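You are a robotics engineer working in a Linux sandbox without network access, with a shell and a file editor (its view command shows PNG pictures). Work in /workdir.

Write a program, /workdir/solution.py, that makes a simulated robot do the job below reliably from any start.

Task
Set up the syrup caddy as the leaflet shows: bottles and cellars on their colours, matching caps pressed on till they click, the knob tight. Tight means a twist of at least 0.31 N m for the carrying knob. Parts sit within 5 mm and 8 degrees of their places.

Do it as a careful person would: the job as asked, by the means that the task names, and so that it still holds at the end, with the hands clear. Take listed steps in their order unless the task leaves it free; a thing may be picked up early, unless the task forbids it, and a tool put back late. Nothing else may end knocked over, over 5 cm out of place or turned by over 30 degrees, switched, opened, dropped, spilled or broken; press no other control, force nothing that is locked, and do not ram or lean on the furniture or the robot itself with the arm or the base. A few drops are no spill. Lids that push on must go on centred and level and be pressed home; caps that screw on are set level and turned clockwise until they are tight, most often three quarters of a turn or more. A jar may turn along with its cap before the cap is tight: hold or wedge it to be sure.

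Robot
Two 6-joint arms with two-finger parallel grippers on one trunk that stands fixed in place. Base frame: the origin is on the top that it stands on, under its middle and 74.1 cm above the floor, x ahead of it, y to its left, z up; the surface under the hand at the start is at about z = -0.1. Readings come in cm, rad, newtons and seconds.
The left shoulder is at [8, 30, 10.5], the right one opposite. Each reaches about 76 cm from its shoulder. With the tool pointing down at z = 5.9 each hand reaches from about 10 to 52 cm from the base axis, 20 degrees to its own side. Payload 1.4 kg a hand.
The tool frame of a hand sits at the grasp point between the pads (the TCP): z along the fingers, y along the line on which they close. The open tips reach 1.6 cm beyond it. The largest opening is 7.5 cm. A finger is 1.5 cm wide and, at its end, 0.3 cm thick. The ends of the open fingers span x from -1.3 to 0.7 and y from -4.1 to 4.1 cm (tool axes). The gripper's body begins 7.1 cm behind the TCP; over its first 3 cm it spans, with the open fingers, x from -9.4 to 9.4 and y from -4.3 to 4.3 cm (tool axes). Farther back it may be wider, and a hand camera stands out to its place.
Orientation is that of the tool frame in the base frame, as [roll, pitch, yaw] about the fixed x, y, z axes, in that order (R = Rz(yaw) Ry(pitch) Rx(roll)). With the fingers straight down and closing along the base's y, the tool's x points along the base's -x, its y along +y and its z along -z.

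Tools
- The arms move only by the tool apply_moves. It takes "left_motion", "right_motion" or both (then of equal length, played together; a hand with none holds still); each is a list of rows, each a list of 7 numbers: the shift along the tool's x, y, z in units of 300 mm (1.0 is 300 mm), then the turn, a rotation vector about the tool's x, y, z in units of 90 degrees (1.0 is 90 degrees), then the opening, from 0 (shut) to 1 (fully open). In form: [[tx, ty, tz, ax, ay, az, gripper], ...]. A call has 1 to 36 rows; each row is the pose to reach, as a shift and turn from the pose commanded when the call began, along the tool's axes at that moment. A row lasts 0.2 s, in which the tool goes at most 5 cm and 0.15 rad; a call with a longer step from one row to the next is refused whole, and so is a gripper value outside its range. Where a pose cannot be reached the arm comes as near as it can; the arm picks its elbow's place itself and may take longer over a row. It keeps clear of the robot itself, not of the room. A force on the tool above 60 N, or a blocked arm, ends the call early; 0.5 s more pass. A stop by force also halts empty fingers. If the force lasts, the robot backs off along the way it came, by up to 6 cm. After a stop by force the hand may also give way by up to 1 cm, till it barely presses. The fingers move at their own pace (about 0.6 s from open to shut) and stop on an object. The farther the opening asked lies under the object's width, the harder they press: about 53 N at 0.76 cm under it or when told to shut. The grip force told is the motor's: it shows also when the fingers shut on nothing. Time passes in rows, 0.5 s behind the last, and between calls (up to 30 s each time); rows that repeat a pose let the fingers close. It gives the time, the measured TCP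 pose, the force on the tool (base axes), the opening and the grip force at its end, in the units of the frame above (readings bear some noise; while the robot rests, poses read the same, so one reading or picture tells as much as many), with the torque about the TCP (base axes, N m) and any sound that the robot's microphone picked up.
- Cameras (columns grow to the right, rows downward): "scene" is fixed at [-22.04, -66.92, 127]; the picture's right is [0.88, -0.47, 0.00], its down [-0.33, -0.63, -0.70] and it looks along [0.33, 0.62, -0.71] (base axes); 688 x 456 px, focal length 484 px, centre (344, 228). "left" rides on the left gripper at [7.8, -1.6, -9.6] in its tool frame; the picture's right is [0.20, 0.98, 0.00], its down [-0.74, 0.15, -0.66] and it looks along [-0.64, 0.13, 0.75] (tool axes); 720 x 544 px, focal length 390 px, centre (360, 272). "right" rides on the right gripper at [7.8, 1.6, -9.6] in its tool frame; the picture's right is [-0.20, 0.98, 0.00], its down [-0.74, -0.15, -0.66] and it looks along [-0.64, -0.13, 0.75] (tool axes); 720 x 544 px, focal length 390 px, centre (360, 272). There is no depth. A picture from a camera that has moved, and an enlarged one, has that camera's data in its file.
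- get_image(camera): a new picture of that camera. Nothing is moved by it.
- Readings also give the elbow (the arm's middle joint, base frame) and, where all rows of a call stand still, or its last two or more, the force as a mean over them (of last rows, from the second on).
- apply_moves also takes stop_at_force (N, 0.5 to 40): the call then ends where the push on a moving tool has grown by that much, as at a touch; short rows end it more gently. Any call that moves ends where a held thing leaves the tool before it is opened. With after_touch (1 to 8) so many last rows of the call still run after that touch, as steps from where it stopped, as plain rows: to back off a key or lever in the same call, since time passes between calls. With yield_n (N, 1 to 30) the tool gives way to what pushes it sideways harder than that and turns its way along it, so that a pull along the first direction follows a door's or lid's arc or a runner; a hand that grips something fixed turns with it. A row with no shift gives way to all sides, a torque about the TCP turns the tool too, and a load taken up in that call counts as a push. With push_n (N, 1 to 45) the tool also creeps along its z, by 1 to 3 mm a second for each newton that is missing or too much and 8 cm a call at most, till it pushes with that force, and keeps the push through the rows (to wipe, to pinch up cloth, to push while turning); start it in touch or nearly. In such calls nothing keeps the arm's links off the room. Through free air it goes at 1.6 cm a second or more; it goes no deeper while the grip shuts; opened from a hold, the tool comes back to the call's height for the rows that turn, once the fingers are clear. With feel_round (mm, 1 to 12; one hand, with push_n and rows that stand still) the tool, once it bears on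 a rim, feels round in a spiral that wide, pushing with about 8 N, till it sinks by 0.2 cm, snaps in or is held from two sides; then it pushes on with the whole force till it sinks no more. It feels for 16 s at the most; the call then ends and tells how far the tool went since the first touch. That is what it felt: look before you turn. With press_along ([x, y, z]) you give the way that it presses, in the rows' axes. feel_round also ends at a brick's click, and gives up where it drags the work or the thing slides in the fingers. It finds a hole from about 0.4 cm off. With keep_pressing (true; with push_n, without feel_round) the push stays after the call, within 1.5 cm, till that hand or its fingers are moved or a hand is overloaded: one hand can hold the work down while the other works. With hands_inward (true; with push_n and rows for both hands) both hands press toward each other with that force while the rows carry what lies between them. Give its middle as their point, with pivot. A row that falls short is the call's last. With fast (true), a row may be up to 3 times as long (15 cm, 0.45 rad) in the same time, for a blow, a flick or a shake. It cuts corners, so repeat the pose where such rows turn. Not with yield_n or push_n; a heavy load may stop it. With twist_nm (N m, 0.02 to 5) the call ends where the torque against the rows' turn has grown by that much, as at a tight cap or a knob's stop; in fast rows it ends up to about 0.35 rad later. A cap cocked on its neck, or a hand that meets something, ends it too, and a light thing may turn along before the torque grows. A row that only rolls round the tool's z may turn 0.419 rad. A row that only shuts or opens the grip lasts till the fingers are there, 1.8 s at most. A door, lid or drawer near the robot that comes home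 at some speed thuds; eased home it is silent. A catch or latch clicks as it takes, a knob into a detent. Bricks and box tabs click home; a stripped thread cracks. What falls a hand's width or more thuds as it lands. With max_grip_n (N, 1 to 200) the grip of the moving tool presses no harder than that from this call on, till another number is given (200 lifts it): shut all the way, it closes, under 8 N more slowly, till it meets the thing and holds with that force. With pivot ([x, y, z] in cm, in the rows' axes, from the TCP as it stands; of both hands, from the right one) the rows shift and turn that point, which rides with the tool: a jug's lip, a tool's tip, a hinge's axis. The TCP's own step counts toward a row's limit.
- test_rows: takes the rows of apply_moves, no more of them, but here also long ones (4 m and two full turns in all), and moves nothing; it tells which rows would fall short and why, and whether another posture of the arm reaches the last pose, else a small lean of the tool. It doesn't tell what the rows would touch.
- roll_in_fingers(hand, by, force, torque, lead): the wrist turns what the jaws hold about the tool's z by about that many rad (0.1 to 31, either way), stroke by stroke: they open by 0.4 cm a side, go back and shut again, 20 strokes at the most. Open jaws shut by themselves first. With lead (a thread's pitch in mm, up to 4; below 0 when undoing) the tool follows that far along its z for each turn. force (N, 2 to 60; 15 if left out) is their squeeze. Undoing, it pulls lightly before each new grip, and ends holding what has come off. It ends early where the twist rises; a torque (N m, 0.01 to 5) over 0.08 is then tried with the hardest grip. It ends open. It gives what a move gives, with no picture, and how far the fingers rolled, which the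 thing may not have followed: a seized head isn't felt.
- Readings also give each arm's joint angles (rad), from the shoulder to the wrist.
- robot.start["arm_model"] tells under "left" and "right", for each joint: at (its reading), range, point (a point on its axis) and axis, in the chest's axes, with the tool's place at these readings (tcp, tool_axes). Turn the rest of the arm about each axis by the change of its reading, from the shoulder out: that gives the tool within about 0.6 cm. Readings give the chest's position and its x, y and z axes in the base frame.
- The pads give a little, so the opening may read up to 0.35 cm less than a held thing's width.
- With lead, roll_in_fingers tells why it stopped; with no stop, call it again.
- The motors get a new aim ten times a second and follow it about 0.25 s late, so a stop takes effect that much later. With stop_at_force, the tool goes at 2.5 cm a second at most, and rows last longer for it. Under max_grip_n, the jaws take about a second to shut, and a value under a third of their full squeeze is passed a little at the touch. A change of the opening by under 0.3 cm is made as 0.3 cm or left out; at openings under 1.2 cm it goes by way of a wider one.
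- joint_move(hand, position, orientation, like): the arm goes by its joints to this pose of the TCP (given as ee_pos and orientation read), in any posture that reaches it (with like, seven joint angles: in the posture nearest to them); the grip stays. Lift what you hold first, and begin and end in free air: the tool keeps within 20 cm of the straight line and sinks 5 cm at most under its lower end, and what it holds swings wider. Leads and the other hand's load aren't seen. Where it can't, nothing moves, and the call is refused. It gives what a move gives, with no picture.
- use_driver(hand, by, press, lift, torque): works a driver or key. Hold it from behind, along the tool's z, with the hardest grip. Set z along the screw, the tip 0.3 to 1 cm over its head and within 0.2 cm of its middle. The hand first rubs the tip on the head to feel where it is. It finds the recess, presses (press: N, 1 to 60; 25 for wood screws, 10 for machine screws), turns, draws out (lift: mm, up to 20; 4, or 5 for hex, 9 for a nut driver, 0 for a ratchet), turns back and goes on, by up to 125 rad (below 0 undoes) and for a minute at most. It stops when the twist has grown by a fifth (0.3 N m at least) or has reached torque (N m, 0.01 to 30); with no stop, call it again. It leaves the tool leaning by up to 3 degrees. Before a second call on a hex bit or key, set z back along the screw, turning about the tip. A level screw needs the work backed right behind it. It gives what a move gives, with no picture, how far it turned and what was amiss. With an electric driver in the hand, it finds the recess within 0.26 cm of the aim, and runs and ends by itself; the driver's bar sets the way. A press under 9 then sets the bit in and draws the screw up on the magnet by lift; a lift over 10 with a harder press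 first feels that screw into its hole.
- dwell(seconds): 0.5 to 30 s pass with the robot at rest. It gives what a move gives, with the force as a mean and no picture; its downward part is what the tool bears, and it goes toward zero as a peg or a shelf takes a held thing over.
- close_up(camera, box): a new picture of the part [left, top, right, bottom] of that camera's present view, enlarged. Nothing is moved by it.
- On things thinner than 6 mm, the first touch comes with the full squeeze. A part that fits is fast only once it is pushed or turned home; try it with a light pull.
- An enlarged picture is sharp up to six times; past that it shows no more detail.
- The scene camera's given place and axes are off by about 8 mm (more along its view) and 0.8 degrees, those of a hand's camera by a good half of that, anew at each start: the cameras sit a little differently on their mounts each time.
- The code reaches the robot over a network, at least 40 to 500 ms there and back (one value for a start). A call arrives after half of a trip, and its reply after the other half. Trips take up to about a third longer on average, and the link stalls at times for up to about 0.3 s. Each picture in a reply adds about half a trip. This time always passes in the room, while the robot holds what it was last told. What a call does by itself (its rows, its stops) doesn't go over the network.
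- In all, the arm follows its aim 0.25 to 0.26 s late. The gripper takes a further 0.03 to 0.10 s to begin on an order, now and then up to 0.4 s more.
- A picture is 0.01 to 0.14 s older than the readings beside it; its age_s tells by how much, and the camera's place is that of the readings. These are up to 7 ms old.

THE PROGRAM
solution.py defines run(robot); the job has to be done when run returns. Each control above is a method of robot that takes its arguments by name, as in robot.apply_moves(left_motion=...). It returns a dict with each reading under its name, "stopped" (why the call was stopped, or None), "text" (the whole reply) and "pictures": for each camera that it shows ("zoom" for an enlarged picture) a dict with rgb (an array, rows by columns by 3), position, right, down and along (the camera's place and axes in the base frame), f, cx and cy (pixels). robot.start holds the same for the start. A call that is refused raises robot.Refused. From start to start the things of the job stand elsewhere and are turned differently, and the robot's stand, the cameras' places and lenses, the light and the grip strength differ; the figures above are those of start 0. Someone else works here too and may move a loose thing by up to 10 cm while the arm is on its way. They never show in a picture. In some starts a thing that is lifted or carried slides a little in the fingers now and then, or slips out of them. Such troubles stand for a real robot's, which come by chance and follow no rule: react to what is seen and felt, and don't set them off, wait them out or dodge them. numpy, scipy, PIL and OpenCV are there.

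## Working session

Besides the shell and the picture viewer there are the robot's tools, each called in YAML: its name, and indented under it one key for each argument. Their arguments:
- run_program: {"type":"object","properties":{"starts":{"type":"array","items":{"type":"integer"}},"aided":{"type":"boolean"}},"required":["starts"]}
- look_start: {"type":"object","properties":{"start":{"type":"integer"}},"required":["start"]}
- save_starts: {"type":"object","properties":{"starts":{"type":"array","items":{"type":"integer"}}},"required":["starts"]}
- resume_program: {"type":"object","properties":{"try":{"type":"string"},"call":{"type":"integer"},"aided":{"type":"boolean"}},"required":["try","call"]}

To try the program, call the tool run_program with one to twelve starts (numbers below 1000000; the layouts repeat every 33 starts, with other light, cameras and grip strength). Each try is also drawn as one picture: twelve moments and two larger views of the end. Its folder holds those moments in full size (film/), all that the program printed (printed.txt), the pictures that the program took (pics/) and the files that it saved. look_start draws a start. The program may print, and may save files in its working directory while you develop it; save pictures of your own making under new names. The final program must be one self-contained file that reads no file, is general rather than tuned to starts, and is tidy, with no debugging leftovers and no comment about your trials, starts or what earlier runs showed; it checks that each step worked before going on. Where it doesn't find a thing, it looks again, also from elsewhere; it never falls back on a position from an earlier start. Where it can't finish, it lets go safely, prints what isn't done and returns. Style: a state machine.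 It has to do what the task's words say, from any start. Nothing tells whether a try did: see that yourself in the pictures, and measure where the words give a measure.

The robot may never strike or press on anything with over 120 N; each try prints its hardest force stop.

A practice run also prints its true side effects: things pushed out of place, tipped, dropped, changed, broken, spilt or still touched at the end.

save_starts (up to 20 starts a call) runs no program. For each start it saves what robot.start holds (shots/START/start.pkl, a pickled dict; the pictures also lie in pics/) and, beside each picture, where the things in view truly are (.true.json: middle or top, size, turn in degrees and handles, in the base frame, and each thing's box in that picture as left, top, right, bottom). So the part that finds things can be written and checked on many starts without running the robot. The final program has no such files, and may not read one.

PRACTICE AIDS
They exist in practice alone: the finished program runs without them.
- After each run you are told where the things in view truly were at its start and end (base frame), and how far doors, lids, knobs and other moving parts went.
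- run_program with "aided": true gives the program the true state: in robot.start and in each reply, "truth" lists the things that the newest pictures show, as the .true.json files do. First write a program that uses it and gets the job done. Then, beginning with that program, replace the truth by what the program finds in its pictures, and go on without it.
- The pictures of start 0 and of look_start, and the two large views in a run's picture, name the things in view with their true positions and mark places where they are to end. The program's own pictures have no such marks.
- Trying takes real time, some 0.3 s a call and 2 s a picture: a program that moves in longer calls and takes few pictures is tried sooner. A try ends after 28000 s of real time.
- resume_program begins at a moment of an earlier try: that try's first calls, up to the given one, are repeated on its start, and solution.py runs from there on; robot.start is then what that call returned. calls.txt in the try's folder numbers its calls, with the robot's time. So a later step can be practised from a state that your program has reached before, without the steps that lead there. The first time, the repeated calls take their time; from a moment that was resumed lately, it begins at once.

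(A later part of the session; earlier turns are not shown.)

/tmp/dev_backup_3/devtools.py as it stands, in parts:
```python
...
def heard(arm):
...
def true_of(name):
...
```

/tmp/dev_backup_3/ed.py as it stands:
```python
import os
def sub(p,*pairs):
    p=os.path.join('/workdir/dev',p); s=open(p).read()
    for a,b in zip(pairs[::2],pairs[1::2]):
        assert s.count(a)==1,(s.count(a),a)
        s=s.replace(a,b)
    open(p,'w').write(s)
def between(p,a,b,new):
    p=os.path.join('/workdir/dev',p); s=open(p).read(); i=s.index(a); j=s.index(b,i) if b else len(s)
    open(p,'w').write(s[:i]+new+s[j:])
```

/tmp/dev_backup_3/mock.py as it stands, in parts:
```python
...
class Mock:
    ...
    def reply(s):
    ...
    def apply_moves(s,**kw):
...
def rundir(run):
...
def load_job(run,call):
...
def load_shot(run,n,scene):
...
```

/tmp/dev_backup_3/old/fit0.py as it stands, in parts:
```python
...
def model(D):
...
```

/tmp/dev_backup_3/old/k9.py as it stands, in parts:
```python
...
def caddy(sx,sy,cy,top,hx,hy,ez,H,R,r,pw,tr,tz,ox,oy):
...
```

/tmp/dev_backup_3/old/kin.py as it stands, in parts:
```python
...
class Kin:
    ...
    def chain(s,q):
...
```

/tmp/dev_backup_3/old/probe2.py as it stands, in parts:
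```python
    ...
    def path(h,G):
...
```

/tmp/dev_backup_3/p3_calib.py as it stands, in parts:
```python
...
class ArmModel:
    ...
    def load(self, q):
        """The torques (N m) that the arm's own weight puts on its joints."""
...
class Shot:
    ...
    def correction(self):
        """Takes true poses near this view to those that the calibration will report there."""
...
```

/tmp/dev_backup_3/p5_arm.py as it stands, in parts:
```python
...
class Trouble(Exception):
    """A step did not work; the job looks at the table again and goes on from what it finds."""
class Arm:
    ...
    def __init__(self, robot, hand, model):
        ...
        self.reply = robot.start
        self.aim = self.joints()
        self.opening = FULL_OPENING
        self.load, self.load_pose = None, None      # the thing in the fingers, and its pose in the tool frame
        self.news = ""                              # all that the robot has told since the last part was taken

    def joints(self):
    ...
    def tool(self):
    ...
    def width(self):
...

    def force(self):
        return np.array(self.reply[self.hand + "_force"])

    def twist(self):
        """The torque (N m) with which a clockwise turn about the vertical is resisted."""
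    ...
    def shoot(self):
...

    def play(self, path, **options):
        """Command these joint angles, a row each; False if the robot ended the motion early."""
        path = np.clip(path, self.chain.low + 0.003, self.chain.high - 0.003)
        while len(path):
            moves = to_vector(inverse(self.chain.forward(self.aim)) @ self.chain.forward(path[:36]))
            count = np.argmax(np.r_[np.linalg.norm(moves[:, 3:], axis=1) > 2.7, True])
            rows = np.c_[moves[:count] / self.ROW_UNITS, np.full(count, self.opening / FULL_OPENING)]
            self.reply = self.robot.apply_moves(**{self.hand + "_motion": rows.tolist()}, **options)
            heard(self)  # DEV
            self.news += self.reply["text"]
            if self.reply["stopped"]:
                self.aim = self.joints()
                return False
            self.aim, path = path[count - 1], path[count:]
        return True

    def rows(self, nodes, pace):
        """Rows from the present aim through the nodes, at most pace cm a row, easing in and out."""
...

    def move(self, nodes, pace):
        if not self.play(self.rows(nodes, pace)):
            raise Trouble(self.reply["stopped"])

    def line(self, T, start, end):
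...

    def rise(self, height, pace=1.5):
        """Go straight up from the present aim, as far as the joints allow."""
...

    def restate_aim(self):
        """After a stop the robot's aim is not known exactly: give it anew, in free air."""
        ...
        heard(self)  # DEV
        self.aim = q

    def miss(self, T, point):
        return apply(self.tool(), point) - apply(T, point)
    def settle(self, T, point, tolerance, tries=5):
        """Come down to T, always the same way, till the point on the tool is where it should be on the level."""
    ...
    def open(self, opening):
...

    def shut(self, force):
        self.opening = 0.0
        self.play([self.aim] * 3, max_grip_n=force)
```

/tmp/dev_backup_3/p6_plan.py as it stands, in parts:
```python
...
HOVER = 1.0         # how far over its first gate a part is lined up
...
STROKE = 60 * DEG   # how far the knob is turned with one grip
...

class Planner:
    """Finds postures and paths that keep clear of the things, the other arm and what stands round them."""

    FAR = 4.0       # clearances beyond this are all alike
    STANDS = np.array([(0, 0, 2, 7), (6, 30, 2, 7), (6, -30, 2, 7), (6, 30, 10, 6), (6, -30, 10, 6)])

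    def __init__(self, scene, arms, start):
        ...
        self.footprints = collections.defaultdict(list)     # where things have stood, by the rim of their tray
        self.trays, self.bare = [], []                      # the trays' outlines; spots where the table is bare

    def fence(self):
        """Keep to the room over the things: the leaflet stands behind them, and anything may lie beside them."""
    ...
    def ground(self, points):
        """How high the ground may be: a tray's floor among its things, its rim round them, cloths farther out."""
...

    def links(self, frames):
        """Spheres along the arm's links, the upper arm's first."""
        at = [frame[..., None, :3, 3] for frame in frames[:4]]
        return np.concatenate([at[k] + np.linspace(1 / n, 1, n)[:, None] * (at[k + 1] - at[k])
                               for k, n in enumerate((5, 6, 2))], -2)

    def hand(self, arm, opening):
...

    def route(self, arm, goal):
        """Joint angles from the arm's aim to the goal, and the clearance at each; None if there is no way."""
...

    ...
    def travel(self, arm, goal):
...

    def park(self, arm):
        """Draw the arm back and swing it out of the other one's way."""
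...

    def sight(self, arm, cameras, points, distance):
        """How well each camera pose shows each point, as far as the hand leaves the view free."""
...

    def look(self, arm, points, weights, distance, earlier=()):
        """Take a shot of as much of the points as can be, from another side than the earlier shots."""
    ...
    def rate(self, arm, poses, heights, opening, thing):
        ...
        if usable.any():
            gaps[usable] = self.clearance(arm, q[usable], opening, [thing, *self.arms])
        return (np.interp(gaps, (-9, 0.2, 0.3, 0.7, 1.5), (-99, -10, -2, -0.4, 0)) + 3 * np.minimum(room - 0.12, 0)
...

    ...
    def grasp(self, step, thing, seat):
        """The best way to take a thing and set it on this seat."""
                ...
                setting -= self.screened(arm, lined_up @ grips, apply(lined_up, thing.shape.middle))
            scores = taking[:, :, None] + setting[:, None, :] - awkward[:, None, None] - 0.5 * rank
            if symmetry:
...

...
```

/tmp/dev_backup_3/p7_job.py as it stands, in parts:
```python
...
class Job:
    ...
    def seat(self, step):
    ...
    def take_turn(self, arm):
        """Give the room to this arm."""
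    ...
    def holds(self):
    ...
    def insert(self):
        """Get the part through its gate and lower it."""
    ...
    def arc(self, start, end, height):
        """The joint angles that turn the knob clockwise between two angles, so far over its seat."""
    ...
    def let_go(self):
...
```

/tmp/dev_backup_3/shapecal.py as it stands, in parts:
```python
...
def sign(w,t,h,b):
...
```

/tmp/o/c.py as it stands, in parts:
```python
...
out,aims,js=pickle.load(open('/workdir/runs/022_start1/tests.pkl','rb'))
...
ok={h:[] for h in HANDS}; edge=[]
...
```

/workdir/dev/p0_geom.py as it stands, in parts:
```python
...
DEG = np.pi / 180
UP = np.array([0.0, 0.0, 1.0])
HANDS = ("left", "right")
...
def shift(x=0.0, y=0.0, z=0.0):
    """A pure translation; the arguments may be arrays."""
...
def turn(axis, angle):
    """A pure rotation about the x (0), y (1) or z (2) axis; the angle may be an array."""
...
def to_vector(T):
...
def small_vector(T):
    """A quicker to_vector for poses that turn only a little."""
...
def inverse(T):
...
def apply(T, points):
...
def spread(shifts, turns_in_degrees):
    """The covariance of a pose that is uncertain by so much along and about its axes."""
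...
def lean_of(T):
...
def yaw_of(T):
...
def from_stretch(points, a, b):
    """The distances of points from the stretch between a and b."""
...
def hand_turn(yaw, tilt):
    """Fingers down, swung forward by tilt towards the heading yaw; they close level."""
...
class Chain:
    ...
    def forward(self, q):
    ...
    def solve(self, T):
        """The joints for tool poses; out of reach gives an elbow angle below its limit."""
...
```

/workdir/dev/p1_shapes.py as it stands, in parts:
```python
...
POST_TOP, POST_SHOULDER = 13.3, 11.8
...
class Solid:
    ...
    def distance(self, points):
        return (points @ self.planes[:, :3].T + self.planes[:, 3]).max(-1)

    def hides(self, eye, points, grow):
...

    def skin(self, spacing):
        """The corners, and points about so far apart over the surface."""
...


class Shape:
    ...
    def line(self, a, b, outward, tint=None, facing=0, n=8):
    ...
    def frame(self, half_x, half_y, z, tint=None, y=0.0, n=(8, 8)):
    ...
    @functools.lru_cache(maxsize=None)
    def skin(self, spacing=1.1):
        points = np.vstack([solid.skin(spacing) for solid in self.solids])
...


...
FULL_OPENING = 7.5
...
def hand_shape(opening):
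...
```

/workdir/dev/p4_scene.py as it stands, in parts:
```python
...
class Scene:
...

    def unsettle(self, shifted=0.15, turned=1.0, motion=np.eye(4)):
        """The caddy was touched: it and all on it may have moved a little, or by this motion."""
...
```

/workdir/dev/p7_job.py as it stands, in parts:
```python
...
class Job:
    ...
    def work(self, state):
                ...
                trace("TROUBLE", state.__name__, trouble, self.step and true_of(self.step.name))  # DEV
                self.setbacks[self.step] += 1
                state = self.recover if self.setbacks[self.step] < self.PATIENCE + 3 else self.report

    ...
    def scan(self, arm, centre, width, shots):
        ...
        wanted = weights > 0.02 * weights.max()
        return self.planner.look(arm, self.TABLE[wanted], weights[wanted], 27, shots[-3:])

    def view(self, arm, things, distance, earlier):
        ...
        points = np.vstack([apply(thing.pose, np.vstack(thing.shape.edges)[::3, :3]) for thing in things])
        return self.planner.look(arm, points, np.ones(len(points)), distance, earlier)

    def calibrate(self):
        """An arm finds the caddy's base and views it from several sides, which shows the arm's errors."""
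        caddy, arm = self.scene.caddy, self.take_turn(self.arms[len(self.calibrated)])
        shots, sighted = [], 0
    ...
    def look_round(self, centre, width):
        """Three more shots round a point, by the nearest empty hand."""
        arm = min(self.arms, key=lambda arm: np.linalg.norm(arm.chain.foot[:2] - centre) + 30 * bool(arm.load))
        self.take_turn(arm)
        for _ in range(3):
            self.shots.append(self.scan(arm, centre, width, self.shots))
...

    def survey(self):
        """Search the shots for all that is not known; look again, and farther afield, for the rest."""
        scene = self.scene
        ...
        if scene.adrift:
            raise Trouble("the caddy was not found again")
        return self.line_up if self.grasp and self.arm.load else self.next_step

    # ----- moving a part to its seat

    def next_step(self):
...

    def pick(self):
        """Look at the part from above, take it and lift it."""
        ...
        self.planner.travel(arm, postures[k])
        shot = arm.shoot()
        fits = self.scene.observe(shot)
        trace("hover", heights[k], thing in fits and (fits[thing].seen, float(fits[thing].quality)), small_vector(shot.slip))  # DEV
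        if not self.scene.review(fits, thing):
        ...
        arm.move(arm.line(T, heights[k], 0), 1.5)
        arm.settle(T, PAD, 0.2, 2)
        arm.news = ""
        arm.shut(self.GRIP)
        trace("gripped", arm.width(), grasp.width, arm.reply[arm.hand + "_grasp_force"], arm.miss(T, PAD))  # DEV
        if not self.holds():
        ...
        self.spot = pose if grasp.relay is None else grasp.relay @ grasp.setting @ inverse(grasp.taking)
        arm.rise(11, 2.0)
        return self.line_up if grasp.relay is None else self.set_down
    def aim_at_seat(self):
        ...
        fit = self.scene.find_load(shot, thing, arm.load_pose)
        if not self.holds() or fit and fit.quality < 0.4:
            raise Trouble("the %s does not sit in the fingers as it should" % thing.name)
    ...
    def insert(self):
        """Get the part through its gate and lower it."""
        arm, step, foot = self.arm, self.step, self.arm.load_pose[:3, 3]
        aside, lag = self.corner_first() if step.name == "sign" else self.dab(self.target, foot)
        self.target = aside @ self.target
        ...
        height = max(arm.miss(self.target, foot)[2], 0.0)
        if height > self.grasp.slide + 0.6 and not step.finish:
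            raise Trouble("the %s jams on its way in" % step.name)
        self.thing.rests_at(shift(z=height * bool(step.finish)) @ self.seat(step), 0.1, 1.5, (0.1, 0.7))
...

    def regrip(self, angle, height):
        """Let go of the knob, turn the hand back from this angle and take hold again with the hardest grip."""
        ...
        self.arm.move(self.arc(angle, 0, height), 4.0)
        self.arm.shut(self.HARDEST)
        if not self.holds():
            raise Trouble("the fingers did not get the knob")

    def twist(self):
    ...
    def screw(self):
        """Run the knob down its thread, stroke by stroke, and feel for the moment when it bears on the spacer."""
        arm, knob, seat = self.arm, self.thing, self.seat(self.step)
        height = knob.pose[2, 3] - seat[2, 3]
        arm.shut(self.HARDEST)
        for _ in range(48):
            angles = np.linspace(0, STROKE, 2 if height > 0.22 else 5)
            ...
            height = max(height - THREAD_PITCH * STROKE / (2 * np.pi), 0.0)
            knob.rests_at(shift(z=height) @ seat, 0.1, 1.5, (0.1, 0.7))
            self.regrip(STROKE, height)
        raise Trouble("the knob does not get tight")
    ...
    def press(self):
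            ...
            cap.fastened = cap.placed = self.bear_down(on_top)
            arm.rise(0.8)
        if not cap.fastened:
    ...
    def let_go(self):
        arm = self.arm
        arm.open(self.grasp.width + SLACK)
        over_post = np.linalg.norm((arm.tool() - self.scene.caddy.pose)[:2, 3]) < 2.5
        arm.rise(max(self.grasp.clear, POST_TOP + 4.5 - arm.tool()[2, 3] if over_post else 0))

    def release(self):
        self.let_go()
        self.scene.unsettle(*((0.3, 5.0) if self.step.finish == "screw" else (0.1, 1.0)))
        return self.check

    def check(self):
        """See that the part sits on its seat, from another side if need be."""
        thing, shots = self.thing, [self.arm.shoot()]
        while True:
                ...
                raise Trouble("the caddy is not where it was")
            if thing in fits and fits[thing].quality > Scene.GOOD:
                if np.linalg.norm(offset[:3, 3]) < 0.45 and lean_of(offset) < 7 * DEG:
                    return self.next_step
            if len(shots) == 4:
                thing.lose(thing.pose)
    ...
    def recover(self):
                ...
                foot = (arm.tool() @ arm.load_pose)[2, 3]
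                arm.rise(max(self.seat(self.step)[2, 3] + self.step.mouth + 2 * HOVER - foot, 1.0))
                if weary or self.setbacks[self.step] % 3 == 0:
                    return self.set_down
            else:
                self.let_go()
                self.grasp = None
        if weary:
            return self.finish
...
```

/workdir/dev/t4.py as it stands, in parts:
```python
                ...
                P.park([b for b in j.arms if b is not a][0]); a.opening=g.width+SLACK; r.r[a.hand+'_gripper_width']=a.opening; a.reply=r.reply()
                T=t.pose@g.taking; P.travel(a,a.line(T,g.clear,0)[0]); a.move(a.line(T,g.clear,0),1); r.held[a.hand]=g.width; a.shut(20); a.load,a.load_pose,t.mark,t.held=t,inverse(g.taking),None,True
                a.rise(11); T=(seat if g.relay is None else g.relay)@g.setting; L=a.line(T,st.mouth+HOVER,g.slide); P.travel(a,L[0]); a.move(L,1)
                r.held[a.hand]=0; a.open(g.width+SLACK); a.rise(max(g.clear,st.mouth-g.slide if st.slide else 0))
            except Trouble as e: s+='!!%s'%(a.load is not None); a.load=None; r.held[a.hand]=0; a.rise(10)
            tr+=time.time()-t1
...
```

```bash
cd /workdir/dev; cat > t11.py <<'EOF'
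"""t11.py RUN:START : replays follow at each check"""
import sys; sys.path.insert(0,'/workdir/dev')
from mock import *
import re
for run in sys.argv[1:]:
    L=open(rundir(run)+'/trace.txt').read().split('\n')
    for i,l in enumerate(L):
        m=re.match(r'\[(\d+)\|.*===== check (.*)',l)
        if not m: continue
        job,_=load_job(run,int(m.group(1))); sc=job.scene
        for t in sc.things.values(): t.parts=[t]
        s=load_shot(run,int(L[i+1].split()[2]),sc); t0=time.time(); print(m.group(2),end=' '); sc.follow(s); print('   %.1fs'%(time.time()-t0),sc.caddy.pose[:2,3],round(yaw_of(sc.caddy.pose)/DEG,1),true_of('caddy'))
EOF
cd /tmp/o; python /workdir/dev/t11.py 21:0 21:4 21:10 | sed 's/array//g; s/  */ /g' | cut -c1-220
```

```text
short spacer [128|303|1] follow (275, 0.89, ([ 0.08, -0.07, 0.05, 0.01, 0.02, -0.11])) (275, 0.89, ([ 0.08, -0.07, 0.06, -0. , 0.03, -0.14]))
 0.3s [26.02 0.81] 26.6 [25.96 0.89 -0.1 27. 0. ]
guide plate [150|344|1] follow (273, 0.88, ([-0.03, 0. , -0.02, 0.08, 0.08, 0.06])) (273, 0.89, ([-0.03, 0.01, -0.02, 0.11, 0.1 , 0.09]))
 0.3s [25.94 0.8 ] 26.8 [25.96 0.89 -0.1 27. 0. ]
black cellar [169|379|2] follow (477, 0.8, ([ 0.09, -0. , -0.05, -0.02, -0.03, -0.01])) (477, 0.81, ([ 0.09, -0. , -0.05, -0.03, -0.01, -0.01]))
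 0.4s [26. 0.8] 26.7 [25.96 0.89 -0.1 27. 0. ]
white cellar [187|411|2] follow (385, 0.75, ([0.06, 0.1 , 0.02, 0.05, 0.05, 0.13])) (384, 0.75, ([0.06, 0.1 , 0.02, 0.06, 0.06, 0.16]))
 0.5s [25.95 0.81] 26.7 [25.96 0.89 -0.1 27. 0. ]
long spacer [205|439|3] follow (256, 0.88, ([-0.1 , -0.04, 0.05, -0.02, 0. , -0.14])) (251, 0.87, ([-0.1 , -0.03, 0.06, -0.03, 0.01, -0.18]))
 0.4s [25.9 0.78] 26.5 [25.96 0.89 -0.1 27. 0. ]
knob [424|862|4] follow (462, 0.27, ([-0.04, 0.07, -0.02, -0.15, -0.22, -0.05])) (442, 0.42, ([ -0.05, 0.15, -0.03, 0.16, -0.17, -10.33]))
 0.6s [25.78 0.87] 13.8 [25.69 0.92 -0.1 14. 0. ]
short spacer [69|187|4] follow (288, 0.87, ([-0.03, 0.04, -0.01, 0.05, 0.02, -0.07])) (288, 0.87, ([-0.03, 0.04, -0.03, 0.07, 0.04, -0.09]))
 0.3s [ 26.38 -11.35] -176.7 [ 26.24 -11.4 -0.2 -176. 0. ]
guide plate [91|230|5] follow (314, 0.9, ([ 0.04, -0.02, -0.04, 0.09, -0.01, 0.05])) (313, 0.9, ([ 0.04, -0.01, -0.04, 0.1 , -0. , 0.07]))
 0.3s [ 26.38 -11.32] -176.6 [ 26.24 -11.4 -0.2 -176. 0. ]
black cellar [111|265|5] follow (473, 0.84, ([-0.03, 0.03, -0.01, -0.14, 0.01, -0.02])) (467, 0.85, ([-0.03, 0.03, -0.01, -0.15, 0.02, -0.03]))
 0.4s [ 26.38 -11.36] -176.7 [ 26.24 -11.4 -0.2 -176. 0. ]
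white cellar [131|301|6] follow (446, 0.64, ([ 0.02, -0.06, -0.03, 0.03, 0.08, 0.11])) (449, 0.64, ([ 0.02, -0.05, -0.03, 0.2 , 0.17, 0.23]))
 0.4s [ 26.37 -11.32] -176.4 [ 26.24 -11.4 -0.2 -176. 0. ]
long spacer [149|333|7] follow (504, 0.8, ([ 0. , 0.06, 0.02, 0. , 0.02, -0.02])) (506, 0.81, ([ 0. , 0.07, 0.03, 0.01, 0.02, -0.03]))
 0.4s [ 26.37 -11.37] -176.6 [ 26.24 -11.4 -0.2 -176. 0. ]
knob [364|731|7] follow (434, 0.86, ([ 0.11, -0.09, 0.03, 0.11, -0.08, -0.09])) (434, 0.86, ([ 0.11, -0.09, 0.04, 0.11, -0.1 , -0.11]))
 0.6s [ 26.29 -11.27] -176.5 [ 26.24 -11.4 -0.2 -176. 0. ]
green bottle [383|763|8] follow (589, 0.66, ([ 0.01, 0.05, -0.02, 0.13, -0.08, -0.11])) (592, 0.67, ([ 0.01, 0.05, -0.02, 0.07, -0.12, -0.04]))
 0.6s [ 26.32 -11.32] -176.5 [ 26.24 -11.4 -0.2 -176. 0. ]
blue bottle [748|1312|9] follow (509, 0.34, ([ 0.01, -0.05, 0.02, 0.14, -0.03, -0.03])) (469, 0.42, ([ 0.37, 0.25, 0.01, 0.18, -0.4 , -1.18]))
 0.5s [ 26.31 -11.33] -176.5 [ 25.99 -11.7 -0.2 -179. 0. ]
red bottle [773|1358|9] follow (480, 0.51, ([ 0.01, -0. , 0.03, 0.11, 0.09, -0.11])) (480, 0.52, ([ 0.01, 0. , 0.03, 0.12, 0.09, -0.21]))
 0.6s [ 26.31 -11.33] -176.5 [ 25.99 -11.7 -0.2 -179. 0. ]
yellow bottle [792|1392|10] follow (420, 0.31, ([ 0.12, 0.02, -0.02, -0.03, -0.07, -0.18])) (403, 0.64, ([ 0.16, 0.07, 0. , -0.04, -0.1 , 0.04]))
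 0.6s [ 26.31 -11.33] -176.5 [ 25.99 -11.7 -0.2 -179. 0. ]
green cap [813|1432|11] follow (726, 0.67, ([-0.03, 0.07, 0.01, -0.19, -0.14, 0.17])) (726, 0.67, ([-0.03, 0.07, 0.01, -0.19, -0.15, 0.19]))
 0.8s [ 26.15 -11.62] -178.9 [ 25.99 -11.7 -0.2 -179. 0. ]
blue cap [836|1470|13] follow (292, 0.78, ([ 0.04, 0. , -0.03, -0.05, -0.22, 0.04])) (293, 0.81, ([ 0.07, 0.02, -0.03, 0.01, -0.33, 0.23]))
 0.6s [ 26.14 -11.62] -178.9 [ 25.99 -11.7 -0.2 -179. 0. ]
red cap [859|1507|14] follow (383, 0.54, ([-0. , 0.02, 0.02, 0.27, 0.19, 0.28])) (385, 0.59, ([-0.01, 0. , 0. , 0.25, 0.19, 0.48]))
 0.6s [ 26.14 -11.62] -178.9 [ 25.99 -11.7 -0.2 -179. 0. ]
yellow cap [882|1551|15] follow (761, 0.58, ([ 0.08, 0.05, -0.05, 0.16, -0.08, 0.09])) (757, 0.59, ([ 0.09, 0.07, -0.05, 0.22, -0.11, 0.06]))
 0.9s [ 26.14 -11.62] -178.9 [ 25.99 -11.7 -0.2 -179. 0. ]
sign [910|1598|16] follow (627, 0.72, ([-0.02, -0.02, 0.01, -0.1 , -0.03, 0. ])) (627, 0.72, ([-0.02, -0.02, 0.01, -0.1 , -0.03, -0. ]))
 1.0s [ 26.16 -11.59] -179.0 [ 25.99 -11.7 -0.2 -179. 0. ]
short spacer [73|195|18] follow (215, 0.76, ([-0.07, 0.05, 0.02, -0.05, -0.06, -0.11])) (215, 0.76, ([-0.07, 0.06, 0.03, -0.06, -0.06, -0.13]))
 0.3s [26.26 3.69] -171.0 [ 26.17 3.69 -0.9 -171. 0. ]
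guide plate [95|236|18] follow (214, 0.52, ([ 0.01, -0.01, -0.03, 0.01, 0. , -0.03])) (212, 0.7, ([ 0.03, -0.03, -0.05, -0.02, -0.08, -1.38]))
[95|236|18] SLID
 0.3s [26.21 3.7 ] -170.9 [ 26.17 3.69 -0.9 -171. 0. ]
black cellar [114|274|18] follow (379, 0.89, ([ 0.14, -0.03, 0.03, -0.13, -0.12, -0.06])) (377, 0.9, ([ 0.14, -0.03, 0.04, -0.17, -0.19, -0.08]))
 0.4s [26.1 3.76] -170.9 [ 26.17 3.69 -0.9 -171. 0. ]
white cellar [132|307|19] follow (450, 0.71, ([-0.02, 0.03, -0. , 0.01, 0.02, -0.01])) (448, 0.72, ([-0.02, 0.04, -0.01, 0.05, -0.04, -0.06]))
 0.4s [26.12 3.71] -170.8 [ 26.17 3.69 -0.9 -171. 0. ]
long spacer [151|337|20] follow (332, 0.87, ([-0.08, -0.04, -0.03, 0.12, -0.09, 0.03])) (332, 0.88, ([-0.08, -0.03, -0.03, 0.13, -0.09, 0.04]))
 0.4s [26.18 3.72] -170.8 [ 26.17 3.69 -0.9 -171. 0. ]
knob [364|750|20] follow (367, 0.81, ([-0.11, 0.17, -0. , -0.01, -0.12, -0.28])) (367, 0.86, ([-0.11, 0.19, 0.01, 0.04, -0.1 , -0.44]))
[364|750|20] SLID
 0.4s [26.32 3.55] -171.1 [ 26.17 3.59 -0.9 -171. 0. ]
green bottle [381|782|21] follow (313, 0.62, ([ 0.02, 0.02, 0.01, -0. , 0.02, 0.02])) (313, 0.61, ([0.02, 0.03, 0.01, 0.02, 0.02, 0.05]))
 0.5s [26.23 3.58] -170.9 [ 26.17 3.59 -0.9 -171. 0. ]
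blue bottle [399|814|22] follow (405, 0.67, ([ 0.13, 0.01, -0.02, 0.01, -0.06, -0.02])) (398, 0.67, ([ 0.13, 0.01, -0.02, 0. , -0.09, -0.01]))
 0.5s [26.18 3.59] -171.0 [ 26.17 3.59 -0.9 -171. 0. ]
red bottle [418|847|22] follow (512, 0.6, ([ 0.04, -0.04, 0.01, 0.01, 0.1 , -0.02])) (514, 0.59, ([ 0.04, -0.05, 0.02, -0.01, 0.16, 0.13]))
 0.6s [26.18 3.59] -171.0 [ 26.17 3.59 -0.9 -171. 0. ]
yellow bottle [434|876|23] follow (348, 0.81, ([-0.01, -0.1 , 0.04, 0. , -0.16, 0.07])) (350, 0.79, ([-0.01, -0.11, 0.03, -0.02, -0.17, 0.09]))
 0.5s [26.18 3.59] -171.0 [ 26.17 3.59 -0.9 -171. 0. ]
green cap [458|919|24] follow (437, 0.74, ([ 0.02, -0.02, -0.02, 0. , 0.02, 0.02])) (434, 0.74, ([ 0.02, -0.02, -0.02, -0.01, 0.02, 0.02]))
 0.6s [26.18 3.59] -171.0 [ 26.17 3.59 -0.9 -171. 0. ]
blue cap [493|992|25] follow (339, 0.77, ([ 0.02, 0. , 0.01, -0.02, 0.11, 0.12])) (338, 0.77, ([0.03, 0.02, 0.01, 0.03, 0.09, 0.21]))
 0.6s [26.18 3.59] -171.0 [ 26.17 3.59 -0.9 -171. 0. ]
red cap [516|1034|26] follow (714, 0.67, ([-0.04, -0.05, 0.03, 0.08, 0.1 , 0.16])) (714, 0.67, ([-0.05, -0.05, 0.03, 0.08, 0.16, 0.22]))
 0.8s [26.18 3.59] -171.0 [ 26.17 3.59 -0.9 -171. 0. ]
yellow cap [542|1078|27] follow (346, 0.83, ([ 0.05, -0.01, 0.02, -0. , -0.08, 0.13])) (347, 0.82, ([ 0.05, -0.01, 0.02, -0.01, -0.1 , 0.14]))
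 0.6s [26.18 3.59] -171.0 [ 26.17 3.59 -0.9 -171. 0. ]
sign [573|1132|28] follow (605, 0.73, ([-0.07, 0.02, 0. , -0.09, -0.03, -0.11])) (606, 0.74, ([-0.08, 0.01, 0. , -0.09, -0.02, -0.12]))
 0.8s [25.99 3.53] -170.9 [ 26.17 3.59 -0.9 -171. 0. ]
```

```bash
cd /workdir/dev; cat > /tmp/e2.py <<'EOF'
import sys; sys.path.insert(0,'/workdir/dev')
from ed import *
sub('p4_scene.py','def unsettle(self, shifted=0.15, turned=1.0','def unsettle(self, shifted=0.12, turned=1.0')
sub('p5_arm.py','''        self.aim = self.joints()
        self.opening = FULL''','''        self.aim, self.astray = self.joints(), True     # the joint angles commanded; whether they are only a guess
        self.opening = FULL''',
'''None, None      # the thing in the fingers''','''None, None          # the thing in the fingers''',
'''""                              # all that''','''""                                  # all that''',
'''    def force(self):
        return np.array(self.reply[self.hand + "_force"])

''','''    def force(self): return np.array(self.reply[self.hand + "_force"])  # DEV
''',
'''        self.aim = q

''','''        self.aim, self.astray = q, False

''',
'''    def shut(self, force):
        self.opening = 0.0
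''','''    def grip(self, width, force):
        self.opening = max(width - 1.0, 0.0)
''')
between('p5_arm.py','    def play(','    def rows(','''    def play(self, path, **options):
        """Command these joint angles, a row each; gives the reason if the robot ended the motion early."""
        path = np.clip(path, self.chain.low + 0.003, self.chain.high - 0.003)
        while len(path):
            moves = to_vector(inverse(self.chain.forward(self.aim)) @ self.chain.forward(path[:36]))
            count = np.argmax(np.r_[np.linalg.norm(moves[:, 3:], axis=1) > 2.7, True])
            rows = np.c_[moves[:count] / self.ROW_UNITS, np.full(count, self.opening / FULL_OPENING)]
            self.reply = self.robot.apply_moves(**{self.hand + "_motion": rows.tolist()}, **options)
            heard(self)  # DEV
            self.news += self.reply["text"]
            if self.reply["stopped"] or "out of reach" in self.reply["text"]:
                self.aim, self.astray = self.joints(), True
                return self.reply["stopped"] or "the %s arm fell short" % self.hand
            self.aim, path = path[count - 1], path[count:]
        return None

''')
sub('p5_arm.py','''        if not self.play(self.rows(nodes, pace)):
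            raise Trouble(self.reply["stopped"])
''','''        stop = self.play(self.rows(nodes, pace))
        if stop:
            raise Trouble(stop)
''')
between('p5_arm.py','    def rise(','    def restate_aim(','')

sub('p6_plan.py','''    STANDS = np.array([(0, 0, 2, 7), (6, 30, 2, 7), (6, -30, 2, 7), (6, 30, 10, 6), (6, -30, 10, 6)])
''','',
'''class Planner:
''','''def capsule(a, b, radius):
    """An obstacle round a stretch: the corners of its box, and a function for the distance from it."""
    return np.minimum(a, b) - radius, np.maximum(a, b) + radius, lambda points: from_stretch(points, a, b) - radius


def column(pose, radius, top):
    """An upright obstacle that stands round a pose."""
    return (np.r_[pose[:2, 3] - radius, 0], np.r_[pose[:2, 3] + radius, top],
            lambda points: np.maximum(np.linalg.norm(points[:, :2] - pose[:2, 3], axis=1) - radius, points[:, 2] - top))


def body(shape, pose):
    """A shape as an obstacle."""
    corners = apply(pose, shape.corners)
    return corners.min(0), corners.max(0), lambda points: shape.distance(apply(inverse(pose), points))


class Planner:
''',
'''spots where the table is bare
''','''spots where the table is bare
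        self.failed = collections.defaultdict(list)         # for each step, the grasps that ran into trouble
''',
'''        """Spheres along the arm's links, the upper arm's first."""
        at = [frame[..., None, :3, 3] for frame in frames[:4]]
        return np.concatenate([at[k] + np.linspace(1 / n, 1, n)[:, None] * (at[k + 1] - at[k])
                               for k, n in enumerate((5, 6, 2))], -2)
''','XXX',
'''            gaps[usable] = self.clearance(arm, q[usable], opening, [thing, *self.arms])''',
'''            gaps[usable] = self.clearance(arm, q[usable], opening, thing)''',
'''            scores = taking[:, :, None]''','''            for failed in self.failed[step.name]:
                taking -= 0.7 * (failed.arm is arm) * np.exp(-((grips - failed.taking) ** 2).sum((2, 3)) / 0.4)
                setting -= 0.7 * (failed.arm is arm) * np.exp(-((grips - failed.setting) ** 2).sum((2, 3)) / 0.4)
            scores = taking[:, :, None]''')
between('p6_plan.py','    def links(','    def route(','''    def obstacles(self, ignore):
        """The ground and the things; a thing that is not where it was may be anywhere near there."""
        found = [(np.full(3, -99), np.array([99, 99, 3]), lambda points: points[:, 2] - self.ground(points) + 0.6)]
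        found += [body(thing.shape, thing.pose) for thing in self.scene.resting() if thing is not ignore]
        found += [column(thing.last_seen, 10 + thing.shape.high[0], thing.shape.high[2] + 1.5)
                  for thing in self.scene.missing() if thing.last_seen is not None]
        return found + [column(thing.pose, 10 + thing.shape.high[0], thing.shape.high[2] + thing.pose[2, 3])
                        for thing in self.scene.assembly() if self.scene.adrift]

    def robot_parts(self, arm, parked):
        """The trunk, the arms' feet and the other arm, each with the berth that the robot gives it."""
        found = [capsule((0, 0, 0), (-20, 0, 50), 5.3), capsule((0, 0, 0), (0, 0, 0), 7.3)]
        for other in self.arms:
            foot = other.chain.foot
            found += [capsule(foot + (0, -9, 0.3), foot + (0, 9, 0.3), 5.1),
                      capsule(foot, foot + 9 * UP, 5.0 if other is arm else 7.0)]
            if other is not arm:
                *joints, tool = other.chain.frames(self.parking(other)[0] if parked else other.aim)
                at = [frame[:3, 3] for frame in joints] + list(apply(tool, [(-3.5, 0, -6), (8.6, 0, -10.5)]))
                found += [capsule(at[0], at[1], 7.5), capsule(at[1], at[2], 6.5), capsule(at[2], at[3], 6.5),
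                          capsule(at[3], at[5], 5.5), capsule(at[4], at[4], 11.0)]
        return found

    def hand(self, arm, opening, spacing):
        """Spheres (x, y, z, radius) in the tool frame that cover the hand with its motor, camera and load."""
        skin = hand_shape(round(opening or max(arm.width(), arm.opening), 1)).skin(spacing)
        if arm.load and not opening:
            skin = np.vstack([skin, apply(arm.load_pose, arm.load.shape.skin(spacing))])
        camera = apply(arm.model.mount, (0, 0, -1.1))
        return np.vstack([np.linspace((-4.4, 0, -10, 2.9), (-4.4, 0, -17.5, 2.9), 4), np.r_[camera, 1.9],
                          np.linspace((-1.5, 0, -12, 1), np.r_[camera, 1], 6), np.c_[skin, np.zeros(len(skin))]])

    def gaps(self, frames, hand, obstacles):
        """The least gaps between the obstacles and the forearm and hand."""
        elbow, pitch, centre = (frame[:, :3, 3] for frame in frames[1:4])
        points = np.hstack([apply(frames[4], hand[:, :3]), np.linspace(pitch, elbow, 6, False, axis=1),
                            np.linspace(centre, pitch, 2, False, axis=1)])
        radii, gaps = np.r_[hand[:, 3], np.full(8, 3.8)], np.full(len(points), self.FAR)
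        reach = radii[:, None] + self.FAR
        low, high = (points - reach).min(1), (points + reach).max(1)
        for lowest, highest, distance in obstacles:
            poses = np.flatnonzero(((low < highest) & (high > lowest)).all(1))
            pose, point = np.nonzero(((points[poses] < highest + reach) & (points[poses] > lowest - reach)).all(-1))
            if len(pose):
                np.minimum.at(gaps, poses[pose], distance(points[poses[pose], point]) - radii[point])
        return gaps

    def own_gaps(self, arm, q, opening=None):
        """The least gaps to the robot itself, which goes by its readings."""
        frames, hand = arm.chain.frames(q), self.hand(arm, opening, 3.0)
        upper_arm = from_stretch(apply(frames[4], hand[:, :3]), frames[0][:, None, :3, 3], frames[1][:, None, :3, 3])
        return np.minimum(self.gaps(frames, hand, self.robot_parts(arm, parked=bool(opening))),
                          (upper_arm - hand[:, 3]).min(1) - 4.4)

    def clearance(self, arm, q, opening=None, ignore=None):
        """The least gap round the arm at each of these joint angles.

        With an opening given, it is for a later time, when the hand is empty and the other arm is parked."""
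        hand, obstacles = self.hand(arm, opening, 1.1), self.obstacles(ignore)
        gaps = [np.minimum(self.gaps(arm.model.frames(batch), hand, obstacles), self.own_gaps(arm, batch, opening))
                for batch in np.array_split(np.reshape(q, (-1, 6)), np.size(q) // 900 + 1)]
        return np.concatenate(gaps).reshape(np.shape(q)[:-1])

    def rise(self, arm, height, pace=1.5):
        """Go straight up from the present aim, as far as the joints and the robot's body allow."""
        path = arm.line(arm.model.tool(arm.aim), 0, height)
        path = path + arm.aim - path[0]
        room = np.c_[arm.model.room(path), self.own_gaps(arm, path) - 0.5]
        allowed = np.cumprod((room[1:] > np.minimum(room[0], 0)).all(1)).sum()
        arm.move(path[:allowed + 1], pace)

''')
between('p6_plan.py','    def park(','    def sight(','''    def parking(self, arm):
        """Postures with the arm drawn back, the one that is most out of the other one's way first."""
        outward = np.sign(arm.chain.foot[1]) * np.linspace(50, -20, 8) * DEG
        return arm.chain.solve(shift(*arm.chain.foot) @ turn(2, outward) @ shift(19, 0, 23) @ hand_turn(0, 25 * DEG))

    def park(self, arm):
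        postures = self.parking(arm)
        posture = postures[np.minimum(self.clearance(arm, postures), 2.5).argmax()]
        if np.abs(posture - arm.aim).max() > 0.1:
            self.travel(arm, posture)
        if arm.astray:
            arm.restate_aim()

''')
sub('p1_shapes.py','def skin(self, spacing=1.1):','def skin(self, spacing):')

sub('p7_job.py','''                self.setbacks[self.step] += 1
''','''                self.setbacks[self.step] += 1
''',
'''        return self.planner.look(arm, self.TABLE[wanted]''','''        return self.planner.look(self.take_turn(arm), self.TABLE[wanted]''',
'''        return self.planner.look(arm, points,''','''        return self.planner.look(self.take_turn(arm), points,''',
'''self.scene.caddy, self.take_turn(self.arms[len(self.calibrated)])''','''self.scene.caddy, self.arms[len(self.calibrated)]''',
'''30 * bool(arm.load))
        self.take_turn(arm)
''','''30 * bool(arm.load))
''',
'''    def pick(self):''','''    def aim_at_part(self):
        """Look at the part to be taken; gives its pose."""
        shot = self.arm.shoot()
        fits = self.scene.observe(shot)
        trace("hover", self.thing in fits and (fits[self.thing].seen, float(fits[self.thing].quality)), small_vector(shot.slip))  # DEV
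        if not self.scene.review(fits, self.thing):
            raise Trouble("things are not where they were")
        return shot.correction() @ self.thing.pose

    def pick(self):''',
'''        arm.shut(self.GRIP)
''','''        arm.grip(grasp.width, self.GRIP)
''',
'arm.rise(11, 2.0)','self.planner.rise(arm, 11, 2.0)',
'fit.quality < 0.4:','fit.quality < 0.25:',
'''        arm, step, foot = self.arm, self.step, self.arm.load_pose[:3, 3]
''','''        arm, step, foot = self.arm, self.step, self.arm.load_pose[:3, 3]
''',
'''        if height > self.grasp.slide + 0.6 and not step.finish:
''','''        if height > min(self.grasp.slide + 1.8, step.gate - 0.6) and not step.finish:
''',
'''        self.arm.shut(self.HARDEST)
        if not self.holds():
            raise Trouble("the fingers did not get the knob")
''','''        if look:
            self.centre_on_knob()
            self.arm.move(self.arc(0, 0, height), 1.0)
        self.arm.grip(self.grasp.width, self.HARDEST)
        if not self.holds():
            self.scene.adrift = True
            raise Trouble("the fingers did not get the knob")
''',
'''    def regrip(self, angle, height):''','''    def centre_on_knob(self):
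        """The caddy may creep while the knob is turned: keep the axis of the strokes on the knob."""
        shot, knob = self.arm.shoot(), self.thing
        fit = self.scene.match(shot, knob, knob.pose, spread((0.5, 0.5, 0.15), 0.7), 1.0)
        if fit and fit.quality > Scene.GOOD:
            place = apply(shot.camera() @ fit.pose @ self.grasp.taking, PAD)[:2]
            trace("centre", fit.seen, float(fit.quality), place - apply(self.target, PAD)[:2], place - apply(self.arm.tool(), PAD)[:2], (shot.camera() @ fit.pose - knob.pose)[2, 3], true_of("caddy"))  # DEV
            self.target = shift(*place - apply(self.target, PAD)[:2]) @ self.target
            self.scene.unsettle(motion=shift(*place - knob.pose[:2, 3]))
        else: trace("centre failed", fit and (fit.seen, fit.quality))  # DEV

    def regrip(self, angle, height, look=True):''',
'''        arm, knob, seat = self.arm, self.thing, self.seat(self.step)
        height = knob.pose[2, 3] - seat[2, 3]
        arm.shut(self.HARDEST)
        for _ in range(48):''','''        arm, knob = self.arm, self.thing
        height = knob.pose[2, 3] - self.seat(self.step)[2, 3]
        arm.grip(self.grasp.width, self.HARDEST)
        for stroke in range(48):''',
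'''            knob.rests_at(shift(z=height) @ seat, 0.1, 1.5, (0.1, 0.7))
            self.regrip(STROKE, height)''','''            knob.rests_at(shift(z=height) @ self.seat(self.step), 0.1, 1.5, (0.1, 0.7))
            self.regrip(STROKE, height, look=stroke % 3 == 0)''',
'''        arm.shut(self.HARDEST)
        cap.fastened''','''        arm.grip(self.grasp.width, self.HARDEST)
        cap.fastened''',
'            arm.rise(0.8)','            self.planner.rise(arm, 0.8)',
'        arm.rise(max(self.grasp.clear,','        self.planner.rise(arm, max(self.grasp.clear,',
'''        self.scene.unsettle(*((0.3, 5.0) if self.step.finish == "screw" else (0.1, 1.0)))
''','''        self.scene.unsettle()
        if self.step.finish == "screw":     # the caddy may have turned along with the knob
            self.scene.adrift = True
            self.search()
''',
'''    def survey(self):
        """Search the shots''','''    def search(self):
        """Search the shots''',
'''            raise Trouble("the caddy was not found again")
''','''            raise Trouble("the caddy was not found again")

    def survey(self):
        self.search()
''',
'''            if thing in fits and fits[thing].quality > Scene.GOOD:
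                if np.linalg.norm(offset[:3, 3]) < 0.45 and lean_of(offset) < 7 * DEG:
                    return self.next_step
''','''            qualities += [fits[thing].quality] if thing in fits else []
            shown = max(qualities, default=0.4) > (Scene.GOOD if len(shots) < 4 else 0.35)
            if shown and np.linalg.norm(offset[:3, 3]) < 0.45 and lean_of(offset) < 7 * DEG:
                return self.next_step
''',
'thing, shots = self.thing, [self.arm.shoot()]','thing, shots, qualities = self.thing, [self.arm.shoot()], []',
'''                arm.rise(max(self.seat(self.step)[2, 3] + self.step.mouth + 2 * HOVER - foot, 1.0))
                if weary or self.setbacks[self.step] % 3 == 0:
                    return self.set_down
            else:
                self.let_go()
                self.grasp = None
''','''                over_seat = self.seat(self.step)[2, 3] + self.step.mouth + 2 * HOVER
                self.planner.rise(arm, max(over_seat - foot, 1.0))
                self.scene.adrift = True
            else:
                self.let_go()
                self.grasp = None
        for arm in self.arms:
            if arm.astray:
                self.planner.park(arm)
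        if self.grasp and (weary or self.setbacks[self.step] % 3 == 0):
            return self.set_down
''',
'''            arm = self.arm
            if arm.load and ("left''','''            arm = self.arm
            self.planner.failed[self.step.name].append(self.grasp)
            if arm.load and ("left''')
between('p7_job.py','''        shot = arm.shoot()
        fits = self.scene.observe(shot)
        trace("hover", heights''','        arm.settle(T, PAD, 0.2, 2)','''        pose, height = self.aim_at_part(), heights[k]
        if height > grasp.clear + 1.5:
            arm.move(arm.line(pose @ grasp.taking, height, grasp.clear), 1.5)
            pose, height = self.aim_at_part(), grasp.clear
        T = pose @ grasp.taking
        arm.move(arm.line(T, height, 0), 1.5)
''')
sub('t4.py','a.shut(20)','a.grip(g.width,20)','a.rise(11)','P.rise(a,11)','a.rise(max','P.rise(a,max','a.rise(10)','P.rise(a,10)')
EOF
python /tmp/e2.py; grep -n "XXX" p6_plan.py; sed -n '/def set_down/,/def finish/p' p7_job.py
```

```text
    def set_down(self):
        """Stand the part in the fingers on a free spot."""
        arm, thing = self.take_turn(self.arm), self.thing
        T = self.spot @ inverse(arm.load_pose)
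        self.planner.travel(arm, arm.line(T, 3, 0)[0])
        arm.move(arm.line(T, 3, -0.2), 0.6)
        thing.rests_at(self.spot, 0.3, 3, (0.15, 1.0))
        self.let_go()
        return self.next_step if self.setbacks[self.step] < self.PATIENCE else self.finish

    def recover(self):
        """Get the hand clear, see whether it still holds its part, and go on from there."""
        weary = self.setbacks[self.step] >= self.PATIENCE
        if self.grasp:
            arm = self.arm
            self.planner.failed[self.step.name].append(self.grasp)
            if arm.load and ("left the tool" in arm.news or not self.holds()):
                arm.load.lose(arm.tool() @ arm.load_pose)
                arm.load = None
            if arm.load:
                foot = (arm.tool() @ arm.load_pose)[2, 3]
                over_seat = self.seat(self.step)[2, 3] + self.step.mouth + 2 * HOVER
                self.planner.rise(arm, max(over_seat - foot, 1.0))
                self.scene.adrift = True
            else:
                self.let_go()
                self.grasp = None
        for arm in self.arms:
            if arm.astray:
                self.planner.park(arm)
        if self.grasp and (weary or self.setbacks[self.step] % 3 == 0):
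            return self.set_down
        if weary:
            return self.finish
        return self.survey if self.calibrated == self.arms else self.calibrate

    def finish(self):
```

```bash
cd /workdir/dev; cat > /tmp/e3.py <<'EOF'
import sys; sys.path.insert(0,'/workdir/dev')
from ed import *
between('p6_plan.py','def column(','def body(','''def column(pose, radius, top):
    """The room round a pose where a thing may be. It counts as a narrow gap, so that an arm can get out of it."""
    def distance(points):
        away = np.maximum(np.linalg.norm(points[:, :2] - pose[:2, 3], axis=1) - radius, points[:, 2] - top)
        return np.maximum(away, 0.94 + 0.06 * away)

    return np.r_[pose[:2, 3] - radius, 0], np.r_[pose[:2, 3] + radius, top], distance


''')
sub('p6_plan.py','''        """The ground and the things; a thing that is not where it was may be anywhere near there."""
        found = [(np.full(3, -99), np.array([99, 99, 3]), lambda points: points[:, 2] - self.ground(points) + 0.6)]
''','''        """The walls, the ground and the things; a thing that is not where it was may be anywhere near there."""
        found = [(-999, 999, lambda points: (points @ self.walls[:, :3].T + self.walls[:, 3]).min(1)),
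                 (-999, np.array([999, 999, 3]), lambda points: points[:, 2] - self.ground(points) + 0.6)]
''','''            pose, point = np.nonzero(((points[poses] < highest + reach) & (points[poses] > lowest - reach)).all(-1))
            if len(pose):
                np.minimum.at(gaps, poses[pose], distance(points[poses[pose], point]) - radii[point])
''','''            near = ((points[poses] < highest + reach) & (points[poses] > lowest - reach)).all(-1)
            if near.any():
                away = np.full(near.shape, np.inf)
                away[near] = distance(points[poses][near])
                gaps[poses] = np.minimum(gaps[poses], (away - radii).min(1))
''')
sub('p7_job.py','''                foot = (arm.tool() @ arm.load_pose)[2, 3]
                over_seat = self.seat(self.step)[2, 3] + self.step.mouth + 2 * HOVER
                self.planner.rise(arm, max(over_seat - foot, 1.0))
                self.scene.adrift = True
''','''                self.planner.rise(arm, max(POST_TOP + 4.5 - (arm.tool() @ arm.load_pose)[2, 3], 1.0))
''','''            return self.set_down
        if weary:
            return self.finish
''','''            return self.set_down
        if weary:
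            return self.finish
        self.scene.adrift |= bool(self.grasp)
''')
EOF
python /tmp/e3.py; cd /tmp/o; cat > v.py <<'EOF'
from c import *
for a in job.arms: a.opening=7.5
res=collections.defaultdict(list)
for e in edge:
    if 'meet' in e[2] and e[4]<1:
        arm=arms[e[0]]; other=[a for a in job.arms if a is not arm][0]; other.aim=js[int(e[0]=='left')]
        res[e[2][-9:]].append(pl.own_gaps(arm,e[1][None])[0])
for k,v in res.items(): print(k,len(v),np.percentile(v,(0,10,50,90,97,100)))
for h in HANDS:
    arm=arms[h]; other=[a for a in job.arms if a is not arm][0]; other.aim=js[int(h=='left')]; g=pl.own_gaps(arm,np.array(ok[h])[::3]); print(h,len(g),np.sort(g)[[0,3,10,30,100]])
print(len(pl.hand(arm,7.5,3.0)),len(pl.hand(arm,7.5,1.1)))
EOF
python v.py; python /workdir/dev/t4.py 0 1 2 3 4 5 6 7 8 9 > a.txt & python /workdir/dev/t4.py 10 11 12 13 14 15 16 17 18 19 > b.txt; wait; cat a.txt b.txt
```

```text
ot's body 256 [-4.13 -1.8  -0.35  0.47  0.96  3.67]
other arm 29 [-4.91 -3.98 -2.72 -0.36  0.51  0.54]
left 2642 [-4.71 -2.27 -0.73  0.09  1.37]
right 2663 [-5.2  -1.28 -0.78 -0.06  1.17]
189 837
Still running in the background as job /tmp/bash_jobs.1000/960b20c13829 (pid 5330).
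```

```bash
cd /tmp/o; cat a.txt b.txt
```

```text
0 140s/10s 
1 130s/5s 
2 144s/6s shsp:L12/1.4s6
3 162s/6s shsp:R'28/2.2s6
10 170s/7s shsp:L'16/2.3s6
11 163s/7s 
12 157s/7s shsp:L'32/2.1s6
```

```bash
kill -- -$(cat /tmp/bash_jobs.1000/960b20c13829/pid); cd /tmp/o; cat a.txt b.txt; export OMP_NUM_THREADS=1 OPENBLAS_NUM_THREADS=1; python -m cProfile -s tottime /workdir/dev/t4.py 0 | head -22
```

```text
0 140s/10s 
1 130s/5s 
2 144s/6s shsp:L12/1.4s6
3 162s/6s shsp:R'28/2.2s6
4 200s/9s shsp:R'12/1.5s6
10 170s/7s shsp:L'16/2.3s6
11 163s/7s 
12 157s/7s shsp:L'32/2.1s6
13 192s/8s shsp:R'16/1.6s6
14 191s/19s whce:L8/4.0RELAY whce:R16/2.5 yebo:R'48/1.5 reca:L'20/1.4
0 53s/8s 
         10961910 function calls (10944754 primitive calls) in 53.215 seconds

   Ordered by: internal time

   ncalls  tottime  percall  cumtime  percall filename:lineno(function)
   235023   27.154    0.000   27.154    0.000 {method 'reduce' of 'numpy.ufunc' objects}
     2454    8.520    0.003   42.150    0.017 p6_plan.py:147(gaps)
    16922    3.032    0.000   11.379    0.001 p1_shapes.py:45(distance)
    27876    1.829    0.000    1.882    0.000 p0_geom.py:71(apply)
      350    1.285    0.004    1.569    0.004 p1_shapes.py:61(skin)
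     1214    0.863    0.001    3.935    0.003 p6_plan.py:116(<lambda>)
    10571    0.650    0.000    3.122    0.000 p0_geom.py:143(frames)
     2303    0.523    0.000    1.172    0.001 p0_geom.py:104(from_stretch)
    44670    0.518    0.000    1.619    0.000 numeric.py:1556(cross)
    66706    0.484    0.000    1.050    0.000 p0_geom.py:38(turn)
   301111    0.479    0.000    0.740    0.000 numeric.py:1420(normalize_axis_tuple)
   137436    0.471    0.000    0.723    0.000 _stride_tricks_impl.py:340(_broadcast_to)
     3186    0.365    0.000    3.342    0.001 p3_calib.py:20(load)
   150551    0.324    0.000    1.209    0.000 numeric.py:1482(moveaxis)
     2576    0.269    0.000    0.279    0.000 shape_base.py:295(hstack)
    70189    0.262    0.000    1.509    0.000 p0_geom.py:30(shift)
```

```bash
cd /workdir/dev; cat > /tmp/e4.py <<'EOF'
import sys; sys.path.insert(0,'/workdir/dev')
from ed import *
between('p6_plan.py','        reach = radii[:, None] + self.FAR','        return gaps\n','''        planar = points.swapaxes(1, 2).copy()
        lows, highs = planar - (radii + self.FAR), planar + (radii + self.FAR)
        low, high = lows.min(2), highs.max(2)
        for lowest, highest, distance in obstacles:
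            poses = np.flatnonzero(((low < highest) & (high > lowest)).all(1))
            near = ((lows[poses] < highest[:, None]) & (highs[poses] > lowest[:, None])).all(1)
            if near.any():
                away = np.full(near.shape, np.inf)
                away[near] = distance(points[poses][near])
                gaps[poses] = np.minimum(gaps[poses], (away - radii).min(1))
''')
sub('p6_plan.py','''        found = [(-999, 999, lambda points: (points @ self.walls[:, :3].T + self.walls[:, 3]).min(1)),
                 (-999, np.array([999, 999, 3]), lambda''','''        far = np.full(3, 999)
        found = [(-far, far, lambda points: (self.walls[:, :3] @ points.T + self.walls[:, 3:]).min(0)),
                 (-far, np.r_[far[:2], 3], lambda''')
sub('p1_shapes.py','''        return (points @ self.planes[:, :3].T + self.planes[:, 3]).max(-1)
''','''        return (self.planes[:, :3] @ points.reshape(-1, 3).T + self.planes[:, 3:]).max(0).reshape(points.shape[:-1])
''')
EOF
python /tmp/e4.py; cd /tmp/o; export OMP_NUM_THREADS=1 OPENBLAS_NUM_THREADS=1; python /workdir/dev/t4.py 0 1 2 3 4 5 6 7 8 9 > a.txt & python /workdir/dev/t4.py 10 11 12 13 14 15 16 17 18 19 > b.txt; wait; cat a.txt b.txt
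```

```text
0 26s/4s 
1 23s/2s 
2 24s/2s shsp:L12/1.4s6
3 27s/2s shsp:R'28/2.2s6
4 37s/3s shsp:R'12/1.5s6
5 30s/2s reca:L'0/1.3
6 23s/3s losp:L48/1.5
7 39s/3s 
8 26s/3s 
9 30s/3s shsp:R'20/1.7s6
10 33s/3s shsp:L'16/2.3s6
11 28s/3s 
12 28s/3s shsp:L'32/2.1s6
13 32s/3s shsp:R'16/1.6s6
14 38s/6s whce:L8/4.0RELAY whce:R16/2.5 yebo:R'48/1.5 reca:L'20/1.4
15 28s/3s si:R'36/1.9
16 25s/3s 
17 31s/3s 
18 30s/5s rebo:R'28/1.2!!True reca:R'12/1.6
19 22s/3s blbo:L20/1.7
```

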